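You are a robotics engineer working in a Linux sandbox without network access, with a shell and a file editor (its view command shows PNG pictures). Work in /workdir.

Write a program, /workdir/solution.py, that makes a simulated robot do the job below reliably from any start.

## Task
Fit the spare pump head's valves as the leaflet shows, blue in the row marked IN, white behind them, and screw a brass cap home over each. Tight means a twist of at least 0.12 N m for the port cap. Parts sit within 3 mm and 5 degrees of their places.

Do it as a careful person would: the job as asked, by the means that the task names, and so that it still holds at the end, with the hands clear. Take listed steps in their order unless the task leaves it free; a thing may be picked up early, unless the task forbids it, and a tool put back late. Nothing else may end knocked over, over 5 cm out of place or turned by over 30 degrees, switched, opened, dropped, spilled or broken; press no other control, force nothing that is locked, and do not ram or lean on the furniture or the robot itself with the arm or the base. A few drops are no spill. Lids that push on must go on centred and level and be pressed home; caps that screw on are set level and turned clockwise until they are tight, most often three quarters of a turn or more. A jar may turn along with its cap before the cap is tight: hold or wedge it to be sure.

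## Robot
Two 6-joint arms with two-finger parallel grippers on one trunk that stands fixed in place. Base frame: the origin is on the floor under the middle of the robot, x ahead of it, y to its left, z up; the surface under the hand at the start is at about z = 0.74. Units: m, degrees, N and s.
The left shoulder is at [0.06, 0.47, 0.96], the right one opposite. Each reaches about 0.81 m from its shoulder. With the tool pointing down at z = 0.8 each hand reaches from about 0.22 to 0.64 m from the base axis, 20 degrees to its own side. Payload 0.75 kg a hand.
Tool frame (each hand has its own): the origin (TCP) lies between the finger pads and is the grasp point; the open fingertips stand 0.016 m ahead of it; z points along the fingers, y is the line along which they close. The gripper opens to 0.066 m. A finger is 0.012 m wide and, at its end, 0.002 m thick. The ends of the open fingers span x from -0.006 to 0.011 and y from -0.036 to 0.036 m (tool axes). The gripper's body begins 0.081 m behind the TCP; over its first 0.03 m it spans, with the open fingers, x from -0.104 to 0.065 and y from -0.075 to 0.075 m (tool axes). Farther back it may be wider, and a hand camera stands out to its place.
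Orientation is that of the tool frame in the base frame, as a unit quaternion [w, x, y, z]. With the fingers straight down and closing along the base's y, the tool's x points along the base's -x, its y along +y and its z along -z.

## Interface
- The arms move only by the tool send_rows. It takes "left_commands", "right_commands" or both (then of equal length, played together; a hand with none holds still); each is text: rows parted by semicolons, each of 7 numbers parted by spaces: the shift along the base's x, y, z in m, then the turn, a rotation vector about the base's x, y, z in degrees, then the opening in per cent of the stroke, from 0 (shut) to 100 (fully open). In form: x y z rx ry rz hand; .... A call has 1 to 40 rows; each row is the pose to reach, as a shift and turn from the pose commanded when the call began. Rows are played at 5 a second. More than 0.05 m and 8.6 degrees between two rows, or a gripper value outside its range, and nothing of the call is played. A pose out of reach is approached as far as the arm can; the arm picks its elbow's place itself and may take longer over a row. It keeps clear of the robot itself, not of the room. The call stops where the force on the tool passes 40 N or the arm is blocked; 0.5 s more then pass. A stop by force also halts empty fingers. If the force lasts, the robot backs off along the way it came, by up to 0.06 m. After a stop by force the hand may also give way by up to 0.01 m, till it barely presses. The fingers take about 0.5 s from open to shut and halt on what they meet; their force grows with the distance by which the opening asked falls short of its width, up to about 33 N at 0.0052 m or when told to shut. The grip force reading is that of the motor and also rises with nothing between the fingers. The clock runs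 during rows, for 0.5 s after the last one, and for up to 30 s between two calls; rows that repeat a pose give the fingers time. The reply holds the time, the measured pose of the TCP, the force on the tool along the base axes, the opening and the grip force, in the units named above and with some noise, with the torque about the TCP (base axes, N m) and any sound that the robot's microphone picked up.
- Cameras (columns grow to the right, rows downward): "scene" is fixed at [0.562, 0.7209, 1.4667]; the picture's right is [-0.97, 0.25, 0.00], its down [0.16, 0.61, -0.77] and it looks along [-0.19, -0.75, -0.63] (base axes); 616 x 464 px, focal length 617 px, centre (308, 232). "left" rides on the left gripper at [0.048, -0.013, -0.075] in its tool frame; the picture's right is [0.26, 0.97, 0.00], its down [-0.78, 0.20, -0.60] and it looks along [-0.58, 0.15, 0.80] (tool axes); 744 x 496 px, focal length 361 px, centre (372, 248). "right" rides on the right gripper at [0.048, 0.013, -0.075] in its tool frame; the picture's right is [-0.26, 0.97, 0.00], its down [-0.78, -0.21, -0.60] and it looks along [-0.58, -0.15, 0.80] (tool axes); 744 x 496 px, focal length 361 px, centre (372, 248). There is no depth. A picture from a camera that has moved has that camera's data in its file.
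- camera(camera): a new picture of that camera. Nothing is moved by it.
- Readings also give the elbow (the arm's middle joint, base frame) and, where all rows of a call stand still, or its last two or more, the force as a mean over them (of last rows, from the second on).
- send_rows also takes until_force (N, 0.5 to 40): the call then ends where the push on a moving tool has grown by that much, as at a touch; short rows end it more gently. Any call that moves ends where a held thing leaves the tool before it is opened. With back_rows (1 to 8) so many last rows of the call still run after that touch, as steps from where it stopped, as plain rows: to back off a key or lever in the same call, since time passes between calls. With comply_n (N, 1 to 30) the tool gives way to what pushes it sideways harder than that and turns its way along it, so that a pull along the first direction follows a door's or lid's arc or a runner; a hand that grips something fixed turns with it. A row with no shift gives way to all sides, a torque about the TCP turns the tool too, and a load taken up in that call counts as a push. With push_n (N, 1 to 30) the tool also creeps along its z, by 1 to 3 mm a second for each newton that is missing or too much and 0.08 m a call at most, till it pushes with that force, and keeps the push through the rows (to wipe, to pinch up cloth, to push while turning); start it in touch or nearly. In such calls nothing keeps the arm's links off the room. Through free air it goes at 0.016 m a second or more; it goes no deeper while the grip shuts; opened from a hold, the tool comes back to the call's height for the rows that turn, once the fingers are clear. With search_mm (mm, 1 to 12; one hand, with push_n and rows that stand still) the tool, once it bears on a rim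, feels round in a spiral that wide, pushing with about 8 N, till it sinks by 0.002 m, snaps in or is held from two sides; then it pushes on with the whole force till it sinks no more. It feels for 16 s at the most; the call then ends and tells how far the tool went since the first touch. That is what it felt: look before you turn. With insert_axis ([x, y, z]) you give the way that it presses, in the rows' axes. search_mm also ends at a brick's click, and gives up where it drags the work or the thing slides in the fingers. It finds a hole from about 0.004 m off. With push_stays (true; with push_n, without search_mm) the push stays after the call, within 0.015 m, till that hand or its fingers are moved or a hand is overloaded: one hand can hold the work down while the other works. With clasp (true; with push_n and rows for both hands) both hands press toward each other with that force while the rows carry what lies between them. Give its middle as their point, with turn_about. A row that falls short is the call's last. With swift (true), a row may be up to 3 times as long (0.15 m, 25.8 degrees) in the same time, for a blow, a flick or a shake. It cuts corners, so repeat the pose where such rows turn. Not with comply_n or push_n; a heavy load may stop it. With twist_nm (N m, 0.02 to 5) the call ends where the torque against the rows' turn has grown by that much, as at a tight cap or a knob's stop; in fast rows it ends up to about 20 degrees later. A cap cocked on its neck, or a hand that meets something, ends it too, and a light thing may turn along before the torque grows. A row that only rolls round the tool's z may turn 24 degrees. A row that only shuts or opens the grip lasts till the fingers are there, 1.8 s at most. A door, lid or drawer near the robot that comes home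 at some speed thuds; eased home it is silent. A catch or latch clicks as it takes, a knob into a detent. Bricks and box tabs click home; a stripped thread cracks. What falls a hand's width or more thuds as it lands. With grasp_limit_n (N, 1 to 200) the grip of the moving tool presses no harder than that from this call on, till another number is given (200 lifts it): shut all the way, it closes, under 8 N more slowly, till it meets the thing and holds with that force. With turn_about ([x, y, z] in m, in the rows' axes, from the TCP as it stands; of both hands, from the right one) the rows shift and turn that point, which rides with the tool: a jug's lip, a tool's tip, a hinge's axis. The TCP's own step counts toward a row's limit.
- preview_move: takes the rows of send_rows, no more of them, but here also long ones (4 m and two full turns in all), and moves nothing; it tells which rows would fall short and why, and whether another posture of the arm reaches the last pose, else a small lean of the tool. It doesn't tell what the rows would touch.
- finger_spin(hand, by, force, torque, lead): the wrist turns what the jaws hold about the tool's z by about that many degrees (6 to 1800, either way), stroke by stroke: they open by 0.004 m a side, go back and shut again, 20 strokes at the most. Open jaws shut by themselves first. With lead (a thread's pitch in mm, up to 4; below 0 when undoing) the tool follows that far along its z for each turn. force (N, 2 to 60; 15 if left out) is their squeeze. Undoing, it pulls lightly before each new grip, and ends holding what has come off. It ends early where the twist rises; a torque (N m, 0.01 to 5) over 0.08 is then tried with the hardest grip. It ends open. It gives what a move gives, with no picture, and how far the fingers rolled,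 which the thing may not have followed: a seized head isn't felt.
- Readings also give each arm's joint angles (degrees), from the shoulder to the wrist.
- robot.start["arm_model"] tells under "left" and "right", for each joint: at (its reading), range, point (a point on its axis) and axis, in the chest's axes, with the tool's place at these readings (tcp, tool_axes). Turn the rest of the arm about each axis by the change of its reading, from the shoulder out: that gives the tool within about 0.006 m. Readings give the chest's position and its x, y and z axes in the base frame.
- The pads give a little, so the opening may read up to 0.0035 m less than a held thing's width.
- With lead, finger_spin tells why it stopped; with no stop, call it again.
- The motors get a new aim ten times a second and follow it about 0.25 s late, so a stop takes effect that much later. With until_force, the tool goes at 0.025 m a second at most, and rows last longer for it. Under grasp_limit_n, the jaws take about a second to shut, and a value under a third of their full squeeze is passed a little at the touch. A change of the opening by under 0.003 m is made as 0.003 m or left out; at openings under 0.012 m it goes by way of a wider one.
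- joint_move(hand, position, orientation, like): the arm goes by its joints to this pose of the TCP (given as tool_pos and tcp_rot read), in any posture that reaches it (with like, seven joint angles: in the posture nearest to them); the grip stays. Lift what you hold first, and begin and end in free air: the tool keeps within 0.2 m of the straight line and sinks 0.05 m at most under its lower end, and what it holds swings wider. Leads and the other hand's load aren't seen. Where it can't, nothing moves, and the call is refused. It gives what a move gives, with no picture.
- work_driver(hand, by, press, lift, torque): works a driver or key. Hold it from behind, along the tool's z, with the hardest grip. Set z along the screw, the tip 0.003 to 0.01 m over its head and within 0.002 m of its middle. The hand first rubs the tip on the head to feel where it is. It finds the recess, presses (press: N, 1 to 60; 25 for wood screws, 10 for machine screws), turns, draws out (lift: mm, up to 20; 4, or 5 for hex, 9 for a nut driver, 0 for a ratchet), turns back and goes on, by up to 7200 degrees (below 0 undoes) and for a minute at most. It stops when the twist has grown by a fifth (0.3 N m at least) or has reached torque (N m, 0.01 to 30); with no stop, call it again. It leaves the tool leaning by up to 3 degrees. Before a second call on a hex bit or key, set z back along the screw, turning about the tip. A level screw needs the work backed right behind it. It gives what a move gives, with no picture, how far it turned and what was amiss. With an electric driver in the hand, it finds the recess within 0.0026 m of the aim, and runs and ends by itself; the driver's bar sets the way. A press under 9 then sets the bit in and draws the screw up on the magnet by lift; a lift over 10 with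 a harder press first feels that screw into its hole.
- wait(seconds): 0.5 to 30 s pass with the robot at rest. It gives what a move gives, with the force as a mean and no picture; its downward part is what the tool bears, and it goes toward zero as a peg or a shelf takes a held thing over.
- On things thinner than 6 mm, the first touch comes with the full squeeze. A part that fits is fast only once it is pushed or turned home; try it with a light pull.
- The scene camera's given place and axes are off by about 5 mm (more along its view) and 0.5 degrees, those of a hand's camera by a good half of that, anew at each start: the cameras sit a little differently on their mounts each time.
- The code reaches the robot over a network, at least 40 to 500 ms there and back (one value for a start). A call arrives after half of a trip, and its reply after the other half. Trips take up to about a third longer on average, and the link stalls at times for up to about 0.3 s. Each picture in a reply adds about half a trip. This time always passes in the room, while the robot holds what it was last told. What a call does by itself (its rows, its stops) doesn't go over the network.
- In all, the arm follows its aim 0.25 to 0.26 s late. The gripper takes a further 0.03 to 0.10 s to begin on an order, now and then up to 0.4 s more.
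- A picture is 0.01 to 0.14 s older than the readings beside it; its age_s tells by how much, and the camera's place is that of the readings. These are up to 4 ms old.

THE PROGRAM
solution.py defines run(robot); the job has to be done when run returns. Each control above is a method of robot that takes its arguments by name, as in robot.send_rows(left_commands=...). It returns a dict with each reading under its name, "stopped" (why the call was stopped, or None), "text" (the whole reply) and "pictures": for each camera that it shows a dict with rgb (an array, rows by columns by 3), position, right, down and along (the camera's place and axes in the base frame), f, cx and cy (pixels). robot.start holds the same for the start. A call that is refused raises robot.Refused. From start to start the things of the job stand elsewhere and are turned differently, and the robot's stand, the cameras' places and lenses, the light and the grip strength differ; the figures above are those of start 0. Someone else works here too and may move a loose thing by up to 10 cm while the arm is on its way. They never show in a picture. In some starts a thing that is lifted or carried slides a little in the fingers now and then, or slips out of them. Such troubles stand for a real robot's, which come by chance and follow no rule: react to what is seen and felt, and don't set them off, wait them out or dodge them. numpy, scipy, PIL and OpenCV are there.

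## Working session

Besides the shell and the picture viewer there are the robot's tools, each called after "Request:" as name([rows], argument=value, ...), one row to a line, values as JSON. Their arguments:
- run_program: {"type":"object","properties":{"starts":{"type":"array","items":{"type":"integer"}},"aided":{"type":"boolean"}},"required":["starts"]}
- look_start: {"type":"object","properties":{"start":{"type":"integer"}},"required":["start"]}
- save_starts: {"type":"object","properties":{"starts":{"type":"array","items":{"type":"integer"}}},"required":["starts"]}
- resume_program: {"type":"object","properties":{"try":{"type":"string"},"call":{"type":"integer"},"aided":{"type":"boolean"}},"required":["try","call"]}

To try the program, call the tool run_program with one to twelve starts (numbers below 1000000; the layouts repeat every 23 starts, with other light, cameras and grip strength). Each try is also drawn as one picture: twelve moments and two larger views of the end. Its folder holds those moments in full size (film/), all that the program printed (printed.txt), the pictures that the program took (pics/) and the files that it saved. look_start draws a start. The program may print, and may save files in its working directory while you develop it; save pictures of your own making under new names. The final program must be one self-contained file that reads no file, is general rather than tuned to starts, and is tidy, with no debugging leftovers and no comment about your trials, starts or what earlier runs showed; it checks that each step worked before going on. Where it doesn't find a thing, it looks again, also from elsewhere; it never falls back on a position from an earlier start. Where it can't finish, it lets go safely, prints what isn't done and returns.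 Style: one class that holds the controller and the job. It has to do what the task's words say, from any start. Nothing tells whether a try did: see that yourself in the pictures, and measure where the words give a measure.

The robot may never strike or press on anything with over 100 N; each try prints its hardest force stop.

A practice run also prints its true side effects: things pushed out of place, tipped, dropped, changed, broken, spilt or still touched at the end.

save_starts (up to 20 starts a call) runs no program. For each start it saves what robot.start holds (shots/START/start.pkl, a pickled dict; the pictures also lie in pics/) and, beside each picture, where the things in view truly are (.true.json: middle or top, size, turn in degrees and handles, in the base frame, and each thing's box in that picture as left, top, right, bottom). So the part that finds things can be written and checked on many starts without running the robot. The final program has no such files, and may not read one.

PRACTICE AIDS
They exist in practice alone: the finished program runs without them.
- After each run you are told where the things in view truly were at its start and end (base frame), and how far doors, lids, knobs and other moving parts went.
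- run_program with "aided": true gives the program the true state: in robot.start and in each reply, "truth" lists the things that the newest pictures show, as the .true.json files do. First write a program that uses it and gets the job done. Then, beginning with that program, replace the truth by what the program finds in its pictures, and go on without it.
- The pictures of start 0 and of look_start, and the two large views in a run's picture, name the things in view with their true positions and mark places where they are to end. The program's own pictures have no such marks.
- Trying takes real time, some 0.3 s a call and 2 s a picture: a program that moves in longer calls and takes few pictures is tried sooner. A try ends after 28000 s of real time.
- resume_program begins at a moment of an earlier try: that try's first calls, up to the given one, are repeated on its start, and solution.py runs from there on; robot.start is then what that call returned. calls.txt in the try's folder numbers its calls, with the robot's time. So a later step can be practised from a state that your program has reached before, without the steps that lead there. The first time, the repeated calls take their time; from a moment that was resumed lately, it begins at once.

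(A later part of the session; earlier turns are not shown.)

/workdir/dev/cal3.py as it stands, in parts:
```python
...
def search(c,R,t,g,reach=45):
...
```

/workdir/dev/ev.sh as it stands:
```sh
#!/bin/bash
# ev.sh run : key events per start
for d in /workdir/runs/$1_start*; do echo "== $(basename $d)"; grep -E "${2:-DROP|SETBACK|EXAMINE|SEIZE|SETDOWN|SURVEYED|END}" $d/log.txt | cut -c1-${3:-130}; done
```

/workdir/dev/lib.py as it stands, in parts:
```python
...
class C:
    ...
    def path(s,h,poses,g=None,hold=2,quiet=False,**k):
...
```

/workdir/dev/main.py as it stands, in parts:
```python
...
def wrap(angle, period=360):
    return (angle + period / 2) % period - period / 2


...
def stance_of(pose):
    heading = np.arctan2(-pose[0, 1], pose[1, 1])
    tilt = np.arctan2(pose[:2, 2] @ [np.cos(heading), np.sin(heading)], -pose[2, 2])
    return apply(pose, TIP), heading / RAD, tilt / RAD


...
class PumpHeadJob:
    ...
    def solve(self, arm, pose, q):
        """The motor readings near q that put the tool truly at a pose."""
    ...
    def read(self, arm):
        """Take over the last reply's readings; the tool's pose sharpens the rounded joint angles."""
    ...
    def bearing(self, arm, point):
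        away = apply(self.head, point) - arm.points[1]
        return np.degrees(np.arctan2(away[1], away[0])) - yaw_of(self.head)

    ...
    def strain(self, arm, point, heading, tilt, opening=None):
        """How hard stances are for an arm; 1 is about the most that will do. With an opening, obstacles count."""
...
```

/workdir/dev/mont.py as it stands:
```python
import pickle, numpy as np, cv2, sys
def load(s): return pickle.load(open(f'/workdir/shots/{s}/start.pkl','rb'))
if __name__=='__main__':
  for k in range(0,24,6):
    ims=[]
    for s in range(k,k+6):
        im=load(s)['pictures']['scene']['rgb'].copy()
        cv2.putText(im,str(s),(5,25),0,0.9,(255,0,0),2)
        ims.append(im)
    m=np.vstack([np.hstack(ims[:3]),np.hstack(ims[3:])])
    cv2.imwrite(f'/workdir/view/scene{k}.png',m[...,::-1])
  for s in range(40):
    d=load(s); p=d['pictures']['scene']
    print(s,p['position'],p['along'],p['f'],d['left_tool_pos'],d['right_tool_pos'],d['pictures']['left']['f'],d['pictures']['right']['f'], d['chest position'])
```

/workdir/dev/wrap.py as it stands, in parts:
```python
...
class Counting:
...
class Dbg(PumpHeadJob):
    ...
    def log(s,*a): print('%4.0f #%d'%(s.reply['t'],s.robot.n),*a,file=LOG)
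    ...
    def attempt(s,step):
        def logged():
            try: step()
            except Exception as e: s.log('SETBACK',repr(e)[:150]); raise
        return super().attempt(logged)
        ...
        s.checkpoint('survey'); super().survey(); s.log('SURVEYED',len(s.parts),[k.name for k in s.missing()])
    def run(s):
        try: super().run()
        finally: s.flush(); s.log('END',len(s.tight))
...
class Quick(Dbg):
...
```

Request:
run_program(starts=[45,46])

```text
start 45: the program ran to its end; ended at 1070 s after 512 calls; force stops 1, the hardest at 40 N; side effects: none; picture: runs/025_start45/film.png
truly, at the start (base frame, m): inlet valve middle [0.56, 0.219, 0.753], turned -81.0 degrees; inlet valve middle [0.618, 0.19, 0.753], turned -112.0 degrees; inlet valve middle [0.682, 0.182, 0.753], turned -116.0 degrees; outlet valve middle [0.356, 0.036, 0.753], turned -125.0 degrees; outlet valve middle [0.512, -0.042, 0.753], turned -130.0 degrees; outlet valve middle [0.388, -0.02, 0.753], turned -98.0 degrees; port cap middle [0.45, 0.291, 0.751], turned -164.0 degrees; port cap middle [0.484, 0.225, 0.751], turned -126.0 degrees; port cap middle [0.353, 0.175, 0.751], turned -114.0 degrees; port cap middle [0.432, 0.171, 0.751], turned 40.0 degrees; port cap middle [0.371, 0.113, 0.751], turned 165.0 degrees; port cap middle [0.315, 0.08, 0.751], turned -156.0 degrees; nozzle kit box middle [0.612, 0.301, 0.75], turned -42.0 degrees; tap lever middle [0.465, -0.418, 1.02], turned to -0.0 degrees (shut 0.0, open 90.0)
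truly, at the end (base frame, m): port cap middle [0.52, 0.145, 0.784], turned 164.0 degrees; port cap middle [0.486, 0.111, 0.784], turned -105.0 degrees; port cap middle [0.452, 0.077, 0.784], turned -99.0 degrees; port cap middle [0.487, 0.042, 0.784], turned 129.0 degrees; port cap middle [0.521, 0.076, 0.784], turned -171.0 degrees; port cap middle [0.555, 0.11, 0.784], turned -76.0 degrees; tap lever middle [0.465, -0.418, 1.02], turned to -0.0 degrees (shut 0.0, open 90.0)
truly, parts that move: tap lever turns from 0 (shut) to 90 (open) degrees: -0 at the start, -0 to -0 on the way, -0 at the end; brown mailer right inner wall turns from 90 (shut) to 0 (open) degrees: -0 at the start, -0 to -0 on the way, -0 at the end; brown mailer right wall top turns from 90 (shut) to 0 (open) degrees: -0 at the start, -0 to -0 on the way, -0 at the end; brown mailer right lid wing turns from 90 (shut) to 0 (open) degrees: 0 at the start, 0 to 0 on the way, 0 at the end
All six valves are fitted and all six caps are tight.

start 46: the program ran to its end; ended at 1408 s after 722 calls; force stops 0; side effects: none; picture: runs/025_start46/film.png
truly, at the start (base frame, m): inlet valve middle [0.575, 0.164, 0.753], turned -171.0 degrees; inlet valve middle [0.614, 0.112, 0.753], turned -98.0 degrees; inlet valve middle [0.661, 0.084, 0.753], turned 91.0 degrees; outlet valve middle [0.428, -0.146, 0.753], turned -130.0 degrees; outlet valve middle [0.375, -0.048, 0.753], turned -83.0 degrees; outlet valve middle [0.413, -0.076, 0.753], turned -173.0 degrees; port cap middle [0.391, 0.195, 0.751], turned -135.0 degrees; port cap middle [0.479, 0.17, 0.751], turned 38.0 degrees; port cap middle [0.375, 0.127, 0.751], turned -136.0 degrees; port cap middle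 [0.436, 0.114, 0.751], turned 21.0 degrees; port cap middle [0.376, 0.027, 0.751], turned -169.0 degrees; port cap middle [0.306, 0.043, 0.751], turned -155.0 degrees; brown mailer right inner wall middle [0.63, 0.34, 0.741], turned to -0.0 degrees (shut 90.0, open 0.0); nozzle kit box middle [0.612, 0.23, 0.75], turned -42.0 degrees; brown mailer right wall top middle [0.654, 0.364, 0.741], turned to -0.0 degrees (shut 90.0, open 0.0); brown mailer right front ear middle [0.63, 0.455, 0.741], turned to -0.0 degrees (shut 90.0, open 0.0)
truly, at the end (base frame, m): port cap middle [0.452, 0.006, 0.784], turned -26.0 degrees; port cap middle [0.555, 0.039, 0.784], turned 108.0 degrees; port cap middle [0.52, 0.074, 0.784], turned -138.0 degrees; port cap middle [0.521, 0.005, 0.784], turned 120.0 degrees; port cap middle [0.486, 0.04, 0.784], turned 68.0 degrees; port cap middle [0.487, -0.029, 0.784], turned -164.0 degrees; tap lever middle [0.465, -0.489, 1.02], turned to -0.0 degrees (shut 0.0, open 90.0)
truly, parts that move: brown mailer right inner wall turns from 90 (shut) to 0 (open) degrees: -0 at the start, -0 to -0 on the way, -0 at the end; brown mailer right wall top turns from 90 (shut) to 0 (open) degrees: -0 at the start, -0 to -0 on the way, -0 at the end; brown mailer right front ear turns from 90 (shut) to 0 (open) degrees: -0 at the start, -0 to -0 on the way, -0 at the end; brown mailer right lid wing turns from 90 (shut) to 0 (open) degrees: 0 at the start, 0 to 0 on the way, 0 at the end; brown mailer right outer wall turns from 90 (shut) to 0 (open) degrees: -0 at the start, -0 to -0 on the way, -0 at the end; brown mailer right back ear turns from 90 (shut) to 0 (open) degrees: 0 at the start, 0 to 0 on the way, 0 at the end; tap lever turns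 from 0 (shut) to 90 (open) degrees: -0 at the start, -0 to -0 on the way, -0 at the end
Setback: the left arm was stopped: stopped in row 4 (left hand): the held thing left the tool; the commanded pose is now the measured one.
Setback: the left arm was stopped: stopped in row 5 (left hand): the held thing left the tool; the commanded pose is now the measured one.
Setback: the left arm was stopped: stopped in row 5 (left hand): the held thing left the tool; the commanded pose is now the measured one.
Setback: a pose is out of reach.
Setback: the left arm was stopped: stopped in row 6 (left hand): the held thing left the tool; the commanded pose is now the measured one.
Setback: a cap does not stand where it did.
Setback: a pose is out of reach.
All six valves are fitted and all six caps are tight.
```

```bash
cd /workdir; cp solution.py dev/good_025.py; head -c 600 runs/025_start45/calls.txt; echo; grep -n -i "stop\|force" runs/025_start45/calls.txt | cut -c1-200 | grep -v "torque grew" | head; ls runs/025_start45/pics | wc -l; echo; grep -n -i "left the tool" runs/025_start46/calls.txt | cut -c1-160
```

```text
1 1.5 s send_rows
2 5.5 s send_rows
3 6.5 s camera
4 10.0 s send_rows
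5 10.1 s camera
6 11.9 s send_rows
7 11.9 s camera
8 17.8 s send_rows
9 17.8 s camera
10 22.9 s send_rows
11 22.9 s camera
12 27.7 s send_rows
13 27.8 s camera
14 30.4 s send_rows
15 30.4 s camera
16 31.6 s send_rows
17 32.8 s send_rows
18 32.8 s camera
19 35.9 s send_rows
20 35.9 s camera
21 37.3 s send_rows
22 38.6 s send_rows
23 40.5 s send_rows
24 41.6 s send_rows
25 41.7 s camera
26 45.9 s send_rows
27 46.0 s camera
28 49.4 s send_rows
29 49.4 s camera
30 50.6 s send_rows
31 51.4 s send_rows
32 52.3 s send_rows
33 52.4 
212
```

View /workdir/runs/025_start46/film.png

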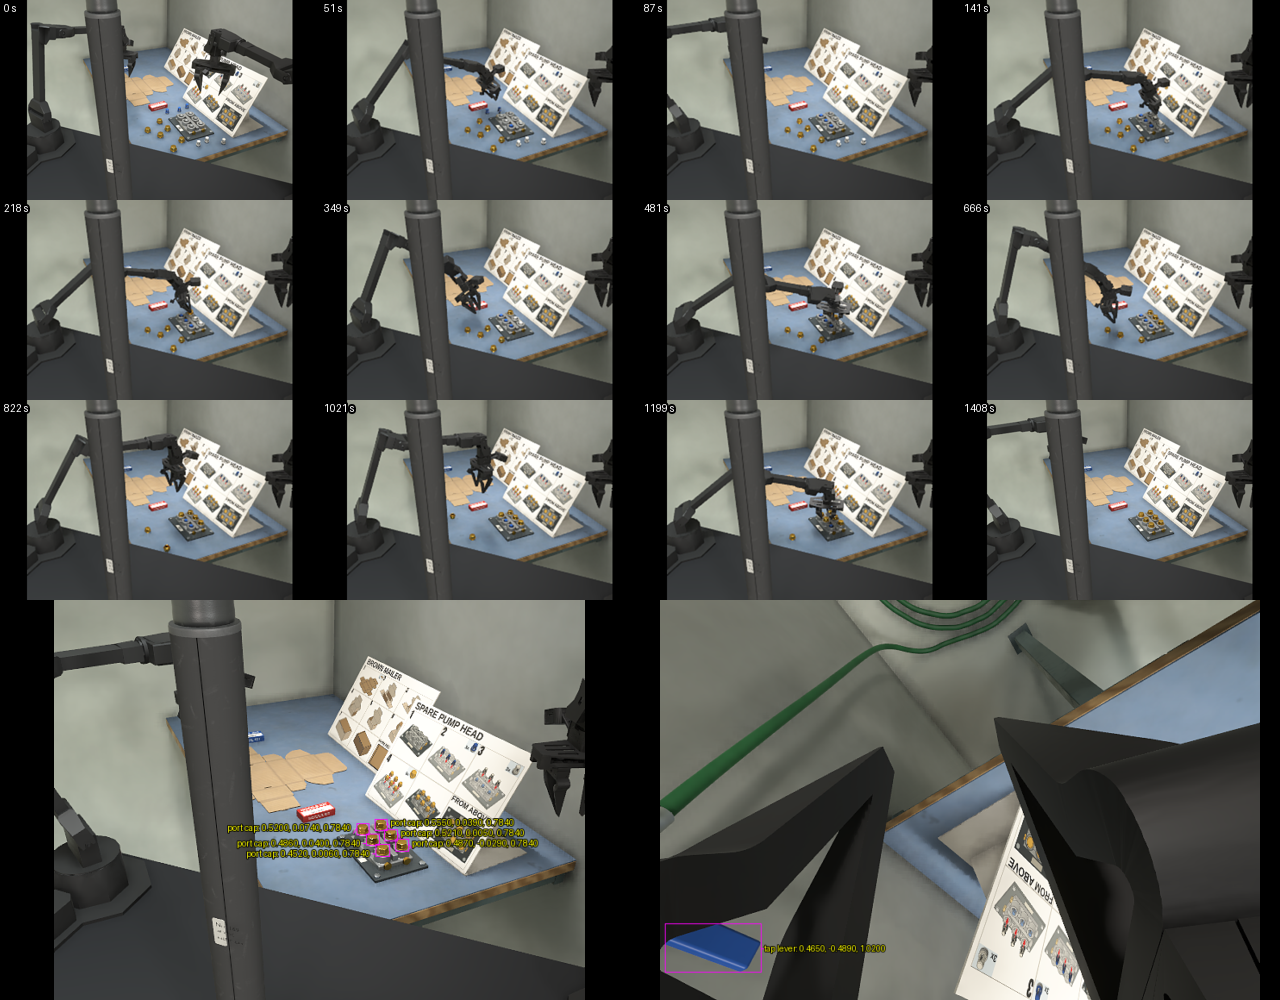

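```bash
cd /workdir && python3 - <<'E'
p='dev/wrap.py'; s=open(p).read()
a="s.log('SETBACK',repr(e)[:150]); raise"
assert a in s
s=s.replace(a,"s.log('SETBACK',str(e)[-70:].replace('; the commanded pose is now the measured one',''),'@','>'.join(dict.fromkeys(f.name for f in traceback.extract_tb(e.__traceback__)[2:]))); raise".replace("str(e)[-70:].replace('; the commanded pose is now the measured one','')","str(e).replace('; the commanded pose is now the measured one','')[-60:]"))
s=s.replace("    def run(s):\n","""    def solve(s,arm,pose,q):
        try: return super().solve(arm,pose,q)
        except Setback:
            p,h,t=stance_of(pose); s.log('NOSOLVE',arm.name,p*1000,'h%.0f t%.0f'%(h-s.bearing(arm,p),t),'q',np.degrees(q).round(),'strain %.1f'%s.strain(arm,p,np.array([h]),np.array([t]))[0]); raise
    def run(s):
""",1)
open(p,'w').write(s)
E
cat > solution.py <<'E'
import sys; sys.path.insert(0,'/workdir/dev')
from wrap import *
import main
main.print=lambda *a:None
def run(robot):
    Quick(Counting(robot)).run()
E
python3 -c "import solution"; rm -f log.txt
```

```text
(no output)
```

Request:
run_program(starts=[46,44,45,47,48,49,50,51,52,53])

```text
start 46: the program ran to its end; ended at 330 s after 230 calls; force stops 0; side effects: none; picture: runs/026_start46/film.png
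truly, at the start (base frame, m): inlet valve middle [0.575, 0.164, 0.753], turned -171.0 degrees; inlet valve middle [0.614, 0.112, 0.753], turned -98.0 degrees; inlet valve middle [0.661, 0.084, 0.753], turned 91.0 degrees; outlet valve middle [0.428, -0.146, 0.753], turned -130.0 degrees; outlet valve middle [0.375, -0.048, 0.753], turned -83.0 degrees; outlet valve middle [0.413, -0.076, 0.753], turned -173.0 degrees; port cap middle [0.391, 0.195, 0.751], turned -135.0 degrees; port cap middle [0.479, 0.17, 0.751], turned 38.0 degrees; port cap middle [0.375, 0.127, 0.751], turned -136.0 degrees; port cap middle [0.436, 0.114, 0.751], turned 21.0 degrees; port cap middle [0.376, 0.027, 0.751], turned -169.0 degrees; port cap middle [0.306, 0.043, 0.751], turned -155.0 degrees; brown mailer right inner wall middle [0.63, 0.34, 0.741], turned to -0.0 degrees (shut 90.0, open 0.0); nozzle kit box middle [0.612, 0.23, 0.75], turned -42.0 degrees; brown mailer right wall top middle [0.654, 0.364, 0.741], turned to -0.0 degrees (shut 90.0, open 0.0); brown mailer right front ear middle [0.63, 0.455, 0.741], turned to -0.0 degrees (shut 90.0, open 0.0)
truly, at the end (base frame, m): inlet valve middle [0.52, 0.074, 0.773], turned -115.0 degrees; inlet valve middle [0.452, 0.007, 0.773], turned 118.0 degrees; port cap middle [0.452, 0.006, 0.788], turned -145.0 degrees; port cap middle [0.555, 0.039, 0.788], turned 48.0 degrees; port cap middle [0.52, 0.074, 0.788], turned 162.0 degrees; port cap middle [0.486, 0.04, 0.788], turned -26.0 degrees; port cap middle [0.521, 0.005, 0.788], turned 114.0 degrees; port cap middle [0.487, -0.029, 0.788], turned 135.0 degrees; tap lever middle [0.465, -0.489, 1.02], turned to -0.0 degrees (shut 0.0, open 90.0)
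truly, parts that move: brown mailer right inner wall turns from 90 (shut) to 0 (open) degrees: -0 at the start, -0 to -0 on the way, -0 at the end; brown mailer right wall top turns from 90 (shut) to 0 (open) degrees: -0 at the start, -0 to -0 on the way, -0 at the end; brown mailer right front ear turns from 90 (shut) to 0 (open) degrees: -0 at the start, -0 to -0 on the way, -0 at the end; brown mailer right lid wing turns from 90 (shut) to 0 (open) degrees: 0 at the start, 0 to 0 on the way, 0 at the end; brown mailer right outer wall turns from 90 (shut) to 0 (open) degrees: -0 at the start, -0 to -0 on the way, -0 at the end; brown mailer right back ear turns from 90 (shut) to 0 (open) degrees: 0 at the start, 0 to 0 on the way, 0 at the end; tap lever turns from 0 (shut) to 90 (open) degrees: -0 at the start, -0 to -0 on the way, -0 at the end

start 44: the program ran to its end; ended at 319 s after 228 calls; force stops 0; side effects: none; picture: runs/026_start44/film.png
truly, at the start (base frame, m): inlet valve middle [0.626, 0.214, 0.753], turned -129.0 degrees; inlet valve middle [0.668, 0.128, 0.753], turned -34.0 degrees; inlet valve middle [0.704, 0.15, 0.753], turned -125.0 degrees; outlet valve middle [0.382, -0.011, 0.753], turned -146.0 degrees; outlet valve middle [0.435, -0.055, 0.753], turned -91.0 degrees; outlet valve middle [0.485, -0.079, 0.753], turned -67.0 degrees; port cap middle [0.453, 0.282, 0.751], turned 74.0 degrees; port cap middle [0.582, 0.236, 0.751], turned -137.0 degrees; port cap middle [0.47, 0.201, 0.751], turned -106.0 degrees; port cap middle [0.408, 0.153, 0.751], turned -50.0 degrees; port cap middle [0.438, 0.108, 0.751], turned -46.0 degrees; port cap middle [0.325, 0.173, 0.751], turned -145.0 degrees; nozzle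 kit box middle [0.647, 0.265, 0.75], turned -42.0 degrees; brown mailer right inner wall middle [0.666, 0.376, 0.741], turned to -0.0 degrees (shut 90.0, open 0.0); brown mailer right wall top middle [0.69, 0.4, 0.741], turned to -0.0 degrees (shut 90.0, open 0.0); leaflet middle [0.741, -0.074, 0.873], turned -131.0 degrees
truly, at the end (base frame, m): inlet valve middle [0.521, 0.076, 0.773], turned -166.0 degrees; inlet valve middle [0.487, 0.042, 0.773], turned -22.0 degrees; port cap middle [0.521, 0.076, 0.788], turned 10.0 degrees; port cap middle [0.556, 0.04, 0.788], turned -118.0 degrees; port cap middle [0.59, 0.074, 0.788], turned 173.0 degrees; port cap middle [0.523, 0.006, 0.788], turned -120.0 degrees; port cap middle [0.555, 0.11, 0.788], turned -76.0 degrees; port cap middle [0.487, 0.042, 0.788], turned 132.0 degrees; tap lever middle [0.5, -0.454, 1.02], turned to -0.0 degrees (shut 0.0, open 90.0)
truly, parts that move: brown mailer right inner wall turns from 90 (shut) to 0 (open) degrees: -0 at the start, -0 to -0 on the way, -0 at the end; brown mailer right wall top turns from 90 (shut) to 0 (open) degrees: -0 at the start, -0 to -0 on the way, -0 at the end; brown mailer right back ear turns from 90 (shut) to 0 (open) degrees: 0 at the start, 0 to 0 on the way, 0 at the end; brown mailer right lid wing turns from 90 (shut) to 0 (open) degrees: 0 at the start, 0 to 0 on the way, 0 at the end; brown mailer right outer wall turns from 90 (shut) to 0 (open) degrees: -0 at the start, -0 to -0 on the way, -0 at the end; brown mailer right front ear turns from 90 (shut) to 0 (open) degrees: -0 at the start, -0 to -0 on the way, -0 at the end; tap lever turns from 0 (shut) to 90 (open) degrees: -0 at the start, -0 to -0 on the way, -0 at the end

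start 45: the program ran to its end; ended at 290 s after 207 calls; force stops 0; side effects: none; picture: runs/026_start45/film.png
truly, at the start (base frame, m): inlet valve middle [0.56, 0.219, 0.753], turned -81.0 degrees; inlet valve middle [0.618, 0.19, 0.753], turned -112.0 degrees; inlet valve middle [0.682, 0.182, 0.753], turned -116.0 degrees; outlet valve middle [0.356, 0.036, 0.753], turned -125.0 degrees; outlet valve middle [0.512, -0.042, 0.753], turned -130.0 degrees; outlet valve middle [0.388, -0.02, 0.753], turned -98.0 degrees; port cap middle [0.45, 0.291, 0.751], turned -164.0 degrees; port cap middle [0.484, 0.225, 0.751], turned -126.0 degrees; port cap middle [0.353, 0.175, 0.751], turned -114.0 degrees; port cap middle [0.432, 0.171, 0.751], turned 40.0 degrees; port cap middle [0.371, 0.113, 0.751], turned 165.0 degrees; port cap middle [0.315, 0.08, 0.751], turned -156.0 degrees; nozzle kit box middle [0.612, 0.301, 0.75], turned -42.0 degrees; tap lever middle [0.465, -0.418, 1.02], turned to -0.0 degrees (shut 0.0, open 90.0)
truly, at the end (base frame, m): inlet valve middle [0.452, 0.077, 0.773], turned -125.0 degrees; port cap middle [0.52, 0.145, 0.788], turned 105.0 degrees; port cap middle [0.555, 0.11, 0.788], turned 164.0 degrees; port cap middle [0.452, 0.077, 0.788], turned -161.0 degrees; port cap middle [0.487, 0.042, 0.788], turned 34.0 degrees; port cap middle [0.486, 0.111, 0.788], turned 135.0 degrees; port cap middle [0.521, 0.076, 0.788], turned -111.0 degrees; tap lever middle [0.465, -0.418, 1.02], turned to -0.0 degrees (shut 0.0, open 90.0)
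truly, parts that move: tap lever turns from 0 (shut) to 90 (open) degrees: -0 at the start, -0 to -0 on the way, -0 at the end; brown mailer right inner wall turns from 90 (shut) to 0 (open) degrees: -0 at the start, -0 to -0 on the way, -0 at the end; brown mailer right wall top turns from 90 (shut) to 0 (open) degrees: -0 at the start, -0 to -0 on the way, -0 at the end; brown mailer right lid wing turns from 90 (shut) to 0 (open) degrees: 0 at the start, 0 to 0 on the way, 0 at the end

start 47: the program ran to its end; ended at 407 s after 252 calls; force stops 0; side effects: none; picture: runs/026_start47/film.png
truly, at the start (base frame, m): inlet valve middle [0.664, 0.16, 0.753], turned -46.0 degrees; inlet valve middle [0.617, 0.125, 0.753], turned -95.0 degrees; inlet valve middle [0.679, 0.119, 0.753], turned -102.0 degrees; outlet valve middle [0.361, -0.021, 0.753], turned -139.0 degrees; outlet valve middle [0.385, -0.068, 0.753], turned -4.0 degrees; outlet valve middle [0.399, -0.121, 0.753], turned -75.0 degrees; port cap middle [0.376, 0.217, 0.751], turned 36.0 degrees; port cap middle [0.511, 0.193, 0.751], turned -150.0 degrees; port cap middle [0.429, 0.151, 0.751], turned -114.0 degrees; port cap middle [0.392, 0.072, 0.751], turned -138.0 degrees; port cap middle [0.317, 0.072, 0.751], turned -30.0 degrees; port cap middle [0.351, 0.123, 0.751], turned -168.0 degrees; leaflet middle [0.704, -0.107, 0.873], turned -144.0 degrees; tap lever middle [0.465, -0.489, 1.02], turned to -0.0 degrees (shut 0.0, open 90.0); nozzle kit box middle [0.612, 0.23, 0.75], turned -42.0 degrees; brown mailer right inner wall middle [0.63, 0.34, 0.741], turned to -0.0 degrees (shut 90.0, open 0.0)
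truly, at the end (base frame, m): inlet valve middle [0.486, 0.04, 0.773], turned -109.0 degrees; inlet valve middle [0.452, 0.006, 0.773], turned -93.0 degrees; port cap middle [0.555, 0.039, 0.788], turned 51.0 degrees; port cap middle [0.487, -0.029, 0.788], turned -148.0 degrees; port cap middle [0.521, 0.005, 0.788], turned 151.0 degrees; port cap middle [0.486, 0.04, 0.788], turned 130.0 degrees; port cap middle [0.52, 0.074, 0.788], turned -15.0 degrees; port cap middle [0.452, 0.006, 0.788], turned -144.0 degrees; tap lever middle [0.465, -0.489, 1.02], turned to -0.0 degrees (shut 0.0, open 90.0)
truly, parts that move: tap lever turns from 0 (shut) to 90 (open) degrees: -0 at the start, -0 to -0 on the way, -0 at the end; brown mailer right inner wall turns from 90 (shut) to 0 (open) degrees: -0 at the start, -0 to -0 on the way, -0 at the end; brown mailer right wall top turns from 90 (shut) to 0 (open) degrees: -0 at the start, -0 to -0 on the way, -0 at the end; brown mailer right lid wing turns from 90 (shut) to 0 (open) degrees: 0 at the start, 0 to 0 on the way, 0 at the end; brown mailer right back ear turns from 90 (shut) to 0 (open) degrees: 0 at the start, 0 to 0 on the way, 0 at the end; brown mailer right outer wall turns from 90 (shut) to 0 (open) degrees: -0 at the start, -0 to -0 on the way, -0 at the end; brown mailer right front ear turns from 90 (shut) to 0 (open) degrees: -0 at the start, -0 to -0 on the way, -0 at the end

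start 48: the program ran to its end; ended at 369 s after 235 calls; force stops 0; side effects: none; picture: runs/026_start48/film.png
truly, at the start (base frame, m): inlet valve middle [0.578, 0.18, 0.753], turned 4.0 degrees; inlet valve middle [0.611, 0.146, 0.753], turned 8.0 degrees; inlet valve middle [0.656, 0.119, 0.753], turned -67.0 degrees; outlet valve middle [0.324, -0.034, 0.753], turned -53.0 degrees; outlet valve middle [0.386, -0.095, 0.753], turned -105.0 degrees; outlet valve middle [0.442, -0.104, 0.753], turned -91.0 degrees; port cap middle [0.4, 0.172, 0.751], turned -118.0 degrees; port cap middle [0.525, 0.215, 0.751], turned -159.0 degrees; port cap middle [0.478, 0.148, 0.751], turned -135.0 degrees; port cap middle [0.398, 0.087, 0.751], turned -108.0 degrees; port cap middle [0.335, 0.056, 0.751], turned 107.0 degrees; port cap middle [0.257, 0.073, 0.751], turned 134.0 degrees; nozzle kit box middle [0.612, 0.23, 0.75], turned -42.0 degrees; leaflet middle [0.699, -0.107, 0.873], turned -127.0 degrees; brown mailer right inner wall middle [0.63, 0.341, 0.741], turned to -0.0 degrees (shut 90.0, open 0.0); brown mailer right wall top middle [0.654, 0.365, 0.741], turned to -0.0 degrees (shut 90.0, open 0.0)
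truly, at the end (base frame, m): inlet valve middle [0.452, 0.007, 0.773], turned -2.0 degrees; port cap middle [0.486, 0.04, 0.788], turned -172.0 degrees; port cap middle [0.521, 0.005, 0.788], turned 119.0 degrees; port cap middle [0.555, 0.039, 0.788], turned -130.0 degrees; port cap middle [0.452, 0.007, 0.788], turned -145.0 degrees; port cap middle [0.487, -0.029, 0.788], turned 76.0 degrees; port cap middle [0.52, 0.074, 0.788], turned 163.0 degrees; tap lever middle [0.465, -0.489, 1.02], turned to -0.0 degrees (shut 0.0, open 90.0)
truly, parts that move: brown mailer right inner wall turns from 90 (shut) to 0 (open) degrees: -0 at the start, -0 to -0 on the way, -0 at the end; brown mailer right wall top turns from 90 (shut) to 0 (open) degrees: -0 at the start, -0 to -0 on the way, -0 at the end; brown mailer right back ear turns from 90 (shut) to 0 (open) degrees: 0 at the start, 0 to 0 on the way, 0 at the end; brown mailer right lid wing turns from 90 (shut) to 0 (open) degrees: 0 at the start, 0 to 0 on the way, 0 at the end; brown mailer right outer wall turns from 90 (shut) to 0 (open) degrees: -0 at the start, -0 to -0 on the way, -0 at the end; tap lever turns from 0 (shut) to 90 (open) degrees: -0 at the start, -0 to -0 on the way, -0 at the end

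start 49: the program ran to its end; ended at 345 s after 226 calls; force stops 0; side effects: none; picture: runs/026_start49/film.png
truly, at the start (base frame, m): inlet valve middle [0.476, 0.141, 0.753], turned 35.0 degrees; inlet valve middle [0.627, 0.116, 0.753], turned -119.0 degrees; inlet valve middle [0.66, 0.156, 0.753], turned -111.0 degrees; outlet valve middle [0.353, -0.058, 0.753], turned -119.0 degrees; outlet valve middle [0.395, -0.097, 0.753], turned -88.0 degrees; outlet valve middle [0.554, -0.123, 0.753], turned -81.0 degrees; port cap middle [0.394, 0.189, 0.751], turned -109.0 degrees; port cap middle [0.501, 0.212, 0.751], turned -157.0 degrees; port cap middle [0.416, 0.131, 0.751], turned 132.0 degrees; port cap middle [0.368, 0.109, 0.751], turned -136.0 degrees; port cap middle [0.313, 0.071, 0.751], turned -117.0 degrees; port cap middle [0.313, -0.012, 0.751], turned -120.0 degrees; nozzle kit box middle [0.612, 0.23, 0.75], turned -42.0 degrees
truly, at the end (base frame, m): inlet valve middle [0.485, 0.04, 0.773], turned 28.0 degrees; inlet valve middle [0.452, 0.007, 0.773], turned -117.0 degrees; port cap middle [0.52, 0.074, 0.788], turned 165.0 degrees; port cap middle [0.555, 0.039, 0.788], turned 109.0 degrees; port cap middle [0.452, 0.006, 0.788], turned 95.0 degrees; port cap middle [0.486, 0.04, 0.788], turned -172.0 degrees; port cap middle [0.521, 0.005, 0.788], turned -60.0 degrees; port cap middle [0.487, -0.029, 0.788], turned -89.0 degrees; tap lever middle [0.465, -0.489, 1.02], turned to -0.0 degrees (shut 0.0, open 90.0)
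truly, parts that move: tap lever turns from 0 (shut) to 90 (open) degrees: -0 at the start, -0 to -0 on the way, -0 at the end; brown mailer right inner wall turns from 90 (shut) to 0 (open) degrees: -0 at the start, -0 to -0 on the way, -0 at the end; brown mailer right wall top turns from 90 (shut) to 0 (open) degrees: -0 at the start, -0 to -0 on the way, -0 at the end; brown mailer right lid wing turns from 90 (shut) to 0 (open) degrees: 0 at the start, 0 to 0 on the way, 0 at the end; brown mailer right back ear turns from 90 (shut) to 0 (open) degrees: 0 at the start, 0 to 0 on the way, 0 at the end; brown mailer right outer wall turns from 90 (shut) to 0 (open) degrees: -0 at the start, -0 to -0 on the way, -0 at the end

start 50: the program ran to its end; ended at 416 s after 234 calls; force stops 0; side effects: none; picture: runs/026_start50/film.png
truly, at the start (base frame, m): inlet valve middle [0.406, 0.248, 0.753], turned -151.0 degrees; inlet valve middle [0.517, 0.245, 0.753], turned -119.0 degrees; inlet valve middle [0.531, 0.194, 0.753], turned -89.0 degrees; outlet valve middle [0.3, 0.03, 0.753], turned -167.0 degrees; outlet valve middle [0.341, -0.007, 0.753], turned -111.0 degrees; outlet valve middle [0.369, -0.038, 0.753], turned -61.0 degrees; port cap middle [0.47, 0.288, 0.751], turned -140.0 degrees; port cap middle [0.342, 0.226, 0.751], turned -50.0 degrees; port cap middle [0.412, 0.173, 0.751], turned -147.0 degrees; port cap middle [0.328, 0.155, 0.751], turned -164.0 degrees; port cap middle [0.3, 0.101, 0.751], turned -135.0 degrees; port cap middle [0.236, 0.044, 0.751], turned -122.0 degrees; leaflet middle [0.662, -0.043, 0.873], turned -136.0 degrees; nozzle kit box middle [0.576, 0.265, 0.75], turned -42.0 degrees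; brown mailer right inner wall middle [0.595, 0.376, 0.741], turned to -0.0 degrees (shut 90.0, open 0.0); brown mailer right wall top middle [0.619, 0.4, 0.741], turned to -0.0 degrees (shut 90.0, open 0.0)
truly, at the end (base frame, m): inlet valve middle [0.451, 0.075, 0.773], turned -104.0 degrees; port cap middle [0.452, 0.006, 0.788], turned -144.0 degrees; port cap middle [0.416, 0.042, 0.788], turned -100.0 degrees; port cap middle [0.486, 0.04, 0.788], turned -110.0 degrees; port cap middle [0.45, 0.076, 0.788], turned -105.0 degrees; port cap middle [0.484, 0.11, 0.788], turned -129.0 degrees; port cap middle [0.52, 0.074, 0.788], turned -25.0 degrees; tap lever middle [0.429, -0.454, 1.02], turned to -0.0 degrees (shut 0.0, open 90.0); nozzle kit box middle [0.576, 0.265, 0.75], turned -42.0 degrees; brown mailer right inner wall middle [0.595, 0.376, 0.741], turned to -0.0 degrees (shut 90.0, open 0.0)
truly, parts that move: brown mailer right inner wall turns from 90 (shut) to 0 (open) degrees: -0 at the start, -0 to -0 on the way, -0 at the end; brown mailer right wall top turns from 90 (shut) to 0 (open) degrees: -0 at the start, -0 to -0 on the way, -0 at the end; brown mailer right outer wall turns from 90 (shut) to 0 (open) degrees: -0 at the start, -0 to -0 on the way, -0 at the end; brown mailer right back ear turns from 90 (shut) to 0 (open) degrees: 0 at the start, 0 to 0 on the way, 0 at the end; brown mailer right front ear turns from 90 (shut) to 0 (open) degrees: -0 at the start, -0 to -0 on the way, -0 at the end; brown mailer right lid wing turns from 90 (shut) to 0 (open) degrees: 0 at the start, 0 to 0 on the way, 0 at the end; tap lever turns from 0 (shut) to 90 (open) degrees: -0 at the start, -0 to -0 on the way, -0 at the end

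start 51: the program ran to its end; ended at 387 s after 228 calls; force stops 1, the hardest at 40 N; side effects: none; picture: runs/026_start51/film.png
truly, at the start (base frame, m): inlet valve middle [0.53, 0.221, 0.753], turned -130.0 degrees; inlet valve middle [0.567, 0.143, 0.753], turned -117.0 degrees; inlet valve middle [0.645, 0.099, 0.753], turned -111.0 degrees; outlet valve middle [0.363, -0.044, 0.753], turned -147.0 degrees; outlet valve middle [0.403, -0.098, 0.753], turned -108.0 degrees; outlet valve middle [0.459, -0.14, 0.753], turned -76.0 degrees; port cap middle [0.462, 0.247, 0.751], turned -148.0 degrees; port cap middle [0.454, 0.183, 0.751], turned -141.0 degrees; port cap middle [0.432, 0.128, 0.751], turned -138.0 degrees; port cap middle [0.38, 0.11, 0.751], turned -121.0 degrees; port cap middle [0.319, 0.07, 0.751], turned -136.0 degrees; nozzle kit box middle [0.612, 0.23, 0.75], turned -42.0 degrees; leaflet middle [0.69, -0.114, 0.873], turned -130.0 degrees; brown mailer right inner wall middle [0.63, 0.34, 0.741], turned to -0.0 degrees (shut 90.0, open 0.0); brown mailer right wall top middle [0.654, 0.364, 0.741], turned to -0.0 degrees (shut 90.0, open 0.0); brown mailer right front ear middle [0.63, 0.455, 0.741], turned to -0.0 degrees (shut 90.0, open 0.0)
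truly, at the end (base frame, m): inlet valve middle [0.52, 0.074, 0.773], turned -157.0 degrees; inlet valve middle [0.451, 0.006, 0.773], turned -105.0 degrees; port cap middle [0.487, -0.029, 0.788], turned 91.0 degrees; port cap middle [0.521, 0.005, 0.788], turned -150.0 degrees; port cap middle [0.52, 0.074, 0.788], turned 159.0 degrees; port cap middle [0.555, 0.039, 0.788], turned 170.0 degrees; port cap middle [0.452, 0.006, 0.788], turned -144.0 degrees; port cap middle [0.486, 0.04, 0.788], turned -169.0 degrees; tap lever middle [0.465, -0.489, 1.02], turned to -0.0 degrees (shut 0.0, open 90.0)
truly, parts that move: brown mailer right inner wall turns from 90 (shut) to 0 (open) degrees: -0 at the start, -0 to -0 on the way, -0 at the end; brown mailer right wall top turns from 90 (shut) to 0 (open) degrees: -0 at the start, -0 to -0 on the way, -0 at the end; brown mailer right front ear turns from 90 (shut) to 0 (open) degrees: -0 at the start, -0 to -0 on the way, -0 at the end; brown mailer right back ear turns from 90 (shut) to 0 (open) degrees: 0 at the start, 0 to 0 on the way, 0 at the end; brown mailer right lid wing turns from 90 (shut) to 0 (open) degrees: 0 at the start, 0 to 0 on the way, 0 at the end; brown mailer right outer wall turns from 90 (shut) to 0 (open) degrees: -0 at the start, -0 to -0 on the way, -0 at the end; tap lever turns from 0 (shut) to 90 (open) degrees: -0 at the start, -0 to -0 on the way, -0 at the end

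start 52: the program ran to its end; ended at 330 s after 220 calls; force stops 0; side effects: none; picture: runs/026_start52/film.png
truly, at the start (base frame, m): inlet valve middle [0.564, 0.166, 0.753], turned 41.0 degrees; inlet valve middle [0.637, 0.13, 0.753], turned -138.0 degrees; inlet valve middle [0.664, 0.087, 0.753], turned -91.0 degrees; outlet valve middle [0.36, -0.043, 0.753], turned -147.0 degrees; outlet valve middle [0.4, -0.086, 0.753], turned -120.0 degrees; outlet valve middle [0.447, -0.127, 0.753], turned -60.0 degrees; port cap middle [0.414, 0.251, 0.751], turned -102.0 degrees; port cap middle [0.488, 0.203, 0.751], turned -160.0 degrees; port cap middle [0.448, 0.153, 0.751], turned -153.0 degrees; port cap middle [0.363, 0.119, 0.751], turned -116.0 degrees; port cap middle [0.315, 0.062, 0.751], turned -127.0 degrees; port cap middle [0.327, -0.01, 0.751], turned -125.0 degrees; leaflet middle [0.695, -0.113, 0.873], turned -140.0 degrees; nozzle kit box middle [0.612, 0.23, 0.75], turned -42.0 degrees; brown mailer right inner wall middle [0.63, 0.341, 0.741], turned to -0.0 degrees (shut 90.0, open 0.0)
truly, at the end (base frame, m): port cap middle [0.555, 0.039, 0.788], turned 168.0 degrees; port cap middle [0.521, 0.005, 0.788], turned 120.0 degrees; port cap middle [0.52, 0.074, 0.788], turned 164.0 degrees; port cap middle [0.486, 0.04, 0.788], turned -166.0 degrees; port cap middle [0.452, 0.007, 0.788], turned -144.0 degrees; port cap middle [0.487, -0.029, 0.788], turned -90.0 degrees
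truly, parts that move: brown mailer right inner wall turns from 90 (shut) to 0 (open) degrees: -0 at the start, -0 to -0 on the way, -0 at the end; brown mailer right wall top turns from 90 (shut) to 0 (open) degrees: -0 at the start, -0 to -0 on the way, -0 at the end; brown mailer right lid wing turns from 90 (shut) to 0 (open) degrees: 0 at the start, 0 to 0 on the way, 0 at the end; brown mailer right back ear turns from 90 (shut) to 0 (open) degrees: 0 at the start, 0 to 0 on the way, 0 at the end; brown mailer right outer wall turns from 90 (shut) to 0 (open) degrees: -0 at the start, -0 to -0 on the way, -0 at the end; brown mailer right front ear turns from 90 (shut) to 0 (open) degrees: -0 at the start, -0 to -0 on the way, -0 at the end

start 53: the program ran to its end; ended at 294 s after 217 calls; force stops 0; side effects: none; picture: runs/026_start53/film.png
truly, at the start (base frame, m): inlet valve middle [0.47, 0.171, 0.753], turned -135.0 degrees; inlet valve middle [0.592, 0.144, 0.753], turned -142.0 degrees; inlet valve middle [0.626, 0.115, 0.753], turned -84.0 degrees; outlet valve middle [0.345, -0.014, 0.753], turned -115.0 degrees; outlet valve middle [0.559, -0.081, 0.753], turned -101.0 degrees; outlet valve middle [0.485, -0.153, 0.753], turned -105.0 degrees; port cap middle [0.441, 0.233, 0.751], turned -172.0 degrees; port cap middle [0.515, 0.203, 0.751], turned -133.0 degrees; port cap middle [0.438, 0.131, 0.751], turned 137.0 degrees; port cap middle [0.391, 0.102, 0.751], turned -133.0 degrees; port cap middle [0.334, 0.054, 0.751], turned -99.0 degrees; port cap middle [0.289, 0.019, 0.751], turned -116.0 degrees; brown mailer right inner wall middle [0.63, 0.34, 0.741], turned to -0.0 degrees (shut 90.0, open 0.0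); nozzle kit box middle [0.612, 0.23, 0.75], turned -42.0 degrees; brown mailer right front ear middle [0.63, 0.455, 0.741], turned to -0.0 degrees (shut 90.0, open 0.0); brown mailer right wall top middle [0.654, 0.364, 0.741], turned to -0.0 degrees (shut 90.0, open 0.0)
truly, at the end (base frame, m): inlet valve middle [0.452, 0.006, 0.773], turned -118.0 degrees; port cap middle [0.555, 0.039, 0.788], turned 107.0 degrees; port cap middle [0.521, 0.005, 0.788], turned -123.0 degrees; port cap middle [0.486, 0.04, 0.788], turned 129.0 degrees; port cap middle [0.52, 0.074, 0.788], turned -137.0 degrees; port cap middle [0.487, -0.029, 0.788], turned -86.0 degrees; port cap middle [0.452, 0.006, 0.788], turned -52.0 degrees; tap lever middle [0.465, -0.489, 1.02], turned to -0.0 degrees (shut 0.0, open 90.0)
truly, parts that move: brown mailer right inner wall turns from 90 (shut) to 0 (open) degrees: -0 at the start, -0 to -0 on the way, -0 at the end; brown mailer right front ear turns from 90 (shut) to 0 (open) degrees: -0 at the start, -0 to -0 on the way, -0 at the end; brown mailer right wall top turns from 90 (shut) to 0 (open) degrees: -0 at the start, -0 to -0 on the way, -0 at the end; brown mailer right outer wall turns from 90 (shut) to 0 (open) degrees: -0 at the start, -0 to -0 on the way, -0 at the end; brown mailer right back ear turns from 90 (shut) to 0 (open) degrees: 0 at the start, 0 to 0 on the way, 0 at the end; brown mailer right lid wing turns from 90 (shut) to 0 (open) degrees: 0 at the start, 0 to 0 on the way, 0 at the end; tap lever turns from 0 (shut) to 90 (open) degrees: -0 at the start, -0 to -0 on the way, -0 at the end
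```

```bash
cd /workdir; dev/ev.sh 026 "SETBACK|NOSOLVE|EXAMINE.*True|SEIZE|SETDOWN|STOP" 175 | grep -v "torque grew"; L=runs/026_start51/log.txt; n=$(grep -n "STOP" $L | grep -v "torque grew" | head -1 | cut -d: -f1); sed -n "$((n-16)),$((n+8))p" $L | grep -v miss | cut -c1-260
```

```text
== 026_start44
== 026_start45
== 026_start46
== 026_start47
 228 #150 SETBACK a cap has moved @ transfer>fetch
 257 #167    l  14 tip [19.6 -90.9 84.6] h72.1 t18.1 w0.0 F [1.0 -0.6 -0.2] Tz -0.02 STOP stopped in row 6 (left hand): the held thing left the tool; the commanded pose is now
 257 #167 SETBACK : stopped in row 6 (left hand): the held thing left the tool @ transfer>set_cap>raise_over>travel>follow
 280 #179 EXAMINE cap True 0.52 0.81 [72.5 -179.6 13.8] lean 105 low -4.2 False
 283 #181 EXAMINE cap True 0.51 0.82 [72.4 -179.4 13.7] lean 106 low -3.9 False
 283 #181 SEIZE left cap h-75 t-30 strain 0.1 cost 2.3
 309 #193 SETDOWN [-257.9 -229.8 12.8] lean 26
 313 #195 EXAMINE cap True 0.69 1.05 [-249.5 -227.4 11.0] lean 1 low -1.6 True
== 026_start48
== 026_start49
== 026_start50
 305 #175 SETBACK a cap has moved @ transfer>fetch
== 026_start51
 108 #65 SETBACK a white valve has moved @ transfer>fetch
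 265 #157    l  5 tip [0.4 23.7 53.4] h105.8 t33.0 w20.9 F [4.2 -4.1 -2.1] Tz -0.06 STOP stopped in row 5 (left hand): the force on the tool passed its limit at 40 N (the read
== 026_start52
== 026_start53
 254 #150    l  0 tip [-78.6 -149.7 14.0] h55.3 t33.0 w20.9 F [-2.2 -0.4 4.8] Tz 0.03
 254 #151   look 49
 254 #151   sight True 0.63 287 [0.0 0.1 -0.1 0.3 0.1 0.5]
 254 #151   fit cap_o True 0.77 102 [-77.8 -148.8 -0.5] yaw 54.5 lean 0.2 moved [-0.2 -0.0 -0.5 0.4 -0.5 0.2]
 259 #152    l  12 tip [-1.1 19.9 64.6] h105.8 t32.3 w20.9 F [-7.7 8.7 2.6] Tz 0.08
 259 #153   look 50
 259 #153   sight True 0.64 293 [0.0 -0.0 0.0 0.1 0.6 0.2]
 259 #153   fit edges True 0.81 101 [-1.0 20.2 64.6] yaw 105.8 lean 0.1 moved [-0.1 0.0 0.0 -0.2 0.1 -0.2]
 259 #153   fit edges True 0.82 101 [-1.0 20.2 64.6] yaw 105.8 lean 0.4 moved [-0.3 0.1 0.0 -0.3 0.1 -0.2]
 261 #154    l  1 tip [-0.1 24.5 64.6] h105.7 t32.8 w20.9 F [-8.4 9.6 2.1] Tz 0.03
 262 #155    l  1 tip [0.8 24.5 63.3] h105.6 t33.0 w20.9 F [10.2 -11.4 -4.1] Tz 0.03
 263 #156    l  1 tip [0.1 23.0 62.7] h105.8 t32.8 w20.9 F [6.8 -9.2 -4.3] Tz -0.08
 265 #157    l  5 tip [0.4 23.7 53.4] h105.8 t33.0 w20.9 F [4.2 -4.1 -2.1] Tz -0.06 STOP stopped in row 5 (left hand): the force on the tool passed its limit at 40 N (the readings are from after the stop); the commanded pose is now the measured one stops so fa
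 267 #158    l  8 tip [-0.5 24.1 53.2] h45.9 t33.1 w20.9 F [-15.5 10.0 6.6] Tz 0.11 stops so far: 1, the hardest at 40 N
 269 #159    l  0 tip [-0.5 24.3 53.4] h45.5 t33.1 w36.8 F [-4.5 3.3 -0.4] Tz 0.02 stops so far: 1, the hardest at 40 N
 269 #160   look 51
 269 #160   sight True 0.74 183 [-0.0 0.0 -0.1 -0.5 -0.2 -0.3]
 269 #160   fit visib True 0.71 138 [0.1 25.0 37.2] yaw 105.3 lean 0.1 moved [-0.0 0.1 -0.4 0.0 -0.1 4.2]
 269 #160   fit visib True 0.71 138 [0.1 25.0 37.2] yaw 105.4 lean 0.1 moved [-0.0 0.1 -0.2 -0.0 -0.1 1.8]
 269 #160   fit visib True 0.71 152 [0.1 25.0 37.2] yaw 105.3 lean 0.1 moved [-0.0 0.1 -0.4 -0.1 -0.1 -0.6]
 269 #160 CHECKPOINT cap[5, 0, 1, 2]
```

```bash
cd /workdir && cat dev/plan_test2.py | head -30; python3 - <<'E'
import json,glob,numpy as np,re
fs=sorted(glob.glob('runs/025_start46/pics/*.json'))
print(len(fs),fs[5],json.load(open(fs[5])).keys())
out=[]
for f in fs:
    d=json.load(open(f)); p=np.array(d['position']); a=np.array(d['along']); 
    g=p+a*(0.74-p[2])/a[2]
    out.append('%s:%.2f,%.2f,%.2f'%(re.search(r'(\d+)_',f.split('/')[-1])[1],p[0],p[1],p[2]-0.74))
print(' '.join(out[60:135]))
E
```

```text
"""offline: charts from real survey views, nominal plan costs, and simulated rescues of random fallen parts"""
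from td import *
from mont import load; from truth import things
import time
def job(run):
    s=int(run.split('start')[1]); j=PumpHeadJob(SimpleNamespace(start=load(s)))
    V=[loadv(f'runs/{run}/v{n:03d}.pkl') for n in (2,3,4)]; j.head=V[0].d['head']
    j.arms.sort(key=lambda a:np.linalg.norm(a.points[1]-j.head[:3,3]))
    for v in V:
        j.leaflet=max(j.leaflet,leaflet_foot(v),key=lambda f:f[0]); j.vote+=label_vote(v); b=bench_colour(v); j.chart(v,b); j.scan(v,b)
    return j
if __name__=='__main__':
  ims=[]; rng=np.random.default_rng(1)
  for run in ['019_start4','019_start6','019_start9','019_start13','019_start19','018_start18','019_start11','019_start14']:
    j=job(run); m=np.zeros(MAP.shape,'u1'); m[j.ground]=(0,90,0); m[j.bare&j.ground]=(0,200,0); m[j.clearance==0]=(0,0,255)
    for p in j.free_spots(j.arms[0]): cv2.circle(m,tuple(int(x) for x in cell_of(p)[::-1]),4,(255,255,255),-1)
    ims.append(m[::-1].copy()); print(run,len(j.parts),j.missing() and 'MISSING',' '.join('%.1f'%p.cost for k,ports in j.jobs_left() for p in j.plan(k,ports)))
    for trial in range(7):
        part=j.parts[rng.integers(len(j.parts))]; old=part.pose; k=part.kind; lean=rng.choice(k.rests[1:]); az=rng.uniform(-180,180); at=old[:3,3]; out=[]; t0=time.time()
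        for stage in range(5):
            pose=standing(at,az)@frame((0,lean*RAD,0))@frame(shift=-k.height/2*UP); pose[2,3]-=surface(k.body,pose)[...,2].min(); part.pose=pose; part.ready=False
            p=j.plan_shift(part)
            held=inv(tool_pose(0*UP,p.heading,p.tilt))@pose; axis=(tool_pose(0*UP,0,0)@held)[:3,2]; P=j.parts; j.parts=[q for q in P if q is not part]
            c,((spot,h,t),)=j.landings(p.arm,k,[np.arctan2(axis[0],axis[2])/RAD]); st=j.strain(p.arm,spot+(k.waist-2*MM)*UP,h,t,k.opening+7*MM); j.parts=P
            new=tool_pose(0*UP,h,t)@held; l=lean_of(new)
            out.append('%d: %s h%d t%d s%.1f > h%d t%d s%.1f =%d'%(lean,p.arm.name[0],p.heading-j.bearing(p.arm,at),p.tilt,p.strain,h-j.bearing(p.arm,spot),t,st,l))
            lean=k.rests[np.digitize(l-1,k.tips)]; az=np.degrees(np.arctan2(new[1,2],new[0,2])); at=spot
            if lean==0: break
        print('   ',k.name[:4],' | '.join(out),'%.0fs'%(time.time()-t0)); part.pose=old; part.ready=True
  sheet(ims,4)
178 runs/025_start46/pics/009_left.json dict_keys(['position', 'right', 'down', 'along', 'f', 'cx', 'cy', 'age_s'])
250:0.44,0.20,0.07 257:0.44,0.20,0.06 259:0.43,-0.00,0.11 268:0.43,-0.01,0.10 278:0.43,-0.01,0.10 289:0.43,-0.01,0.10 299:0.43,-0.01,0.10 313:0.43,-0.01,0.10 320:0.43,-0.01,0.10 324:0.43,-0.01,0.10 327:0.29,-0.05,0.16 329:0.29,-0.03,0.09 332:0.29,-0.03,0.08 334:0.46,-0.10,0.14 340:0.46,-0.10,0.12 349:0.46,-0.10,0.12 359:0.46,-0.10,0.12 369:0.46,-0.10,0.12 381:0.46,-0.10,0.12 388:0.46,-0.10,0.11 391:0.46,-0.09,0.12 395:0.35,0.22,0.16 398:0.30,0.13,0.09 402:0.30,0.13,0.09 404:0.44,0.08,0.14 412:0.45,0.08,0.13 422:0.45,0.08,0.12 431:0.45,0.08,0.12 441:0.45,0.08,0.12 455:0.45,0.08,0.12 462:0.45,0.08,0.12 465:0.45,0.08,0.12 467:0.30,0.10,0.15 469:0.32,0.08,0.09 472:0.32,0.08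,0.08 478:0.39,0.12,0.31 480:0.35,0.16,0.32 482:0.41,0.10,0.28 484:0.33,0.22,0.32 486:0.30,0.15,0.15 489:0.34,0.13,0.09 492:0.35,0.13,0.08 497:0.39,0.12,0.31 499:0.35,0.16,0.32 501:0.41,0.10,0.28 503:0.25,0.23,0.32 506:0.40,0.20,0.18 508:0.43,0.02,0.14 510:0.28,0.11,0.18 512:0.40,0.21,0.18 514:0.33,0.02,0.10 516:0.39,0.10,0.03 520:0.39,0.11,0.03 522:0.35,0.14,0.12 528:0.39,0.12,0.31 531:0.35,0.16,0.32 533:0.41,0.10,0.28 535:0.27,0.10,0.18 537:0.32,0.19,0.14 539:0.31,0.15,0.07 542:0.31,0.15,0.06 544:0.48,0.21,0.13 549:0.31,0.18,0.18 551:0.45,0.23,0.18 553:0.57,0.39,0.10 555:0.52,0.30,0.03 558:0.52,0.30,0.03 561:0.55,0.32,0.12 566:0.48,0.32,0.18 568:0.44,0.27,0.15 570:0.47,0.28,0.09 573:0.47,0.28,0.08 578:0.39,0.12,0.31 580:0.35,0.16,0.32 582:0.41,0.10,0.28
```

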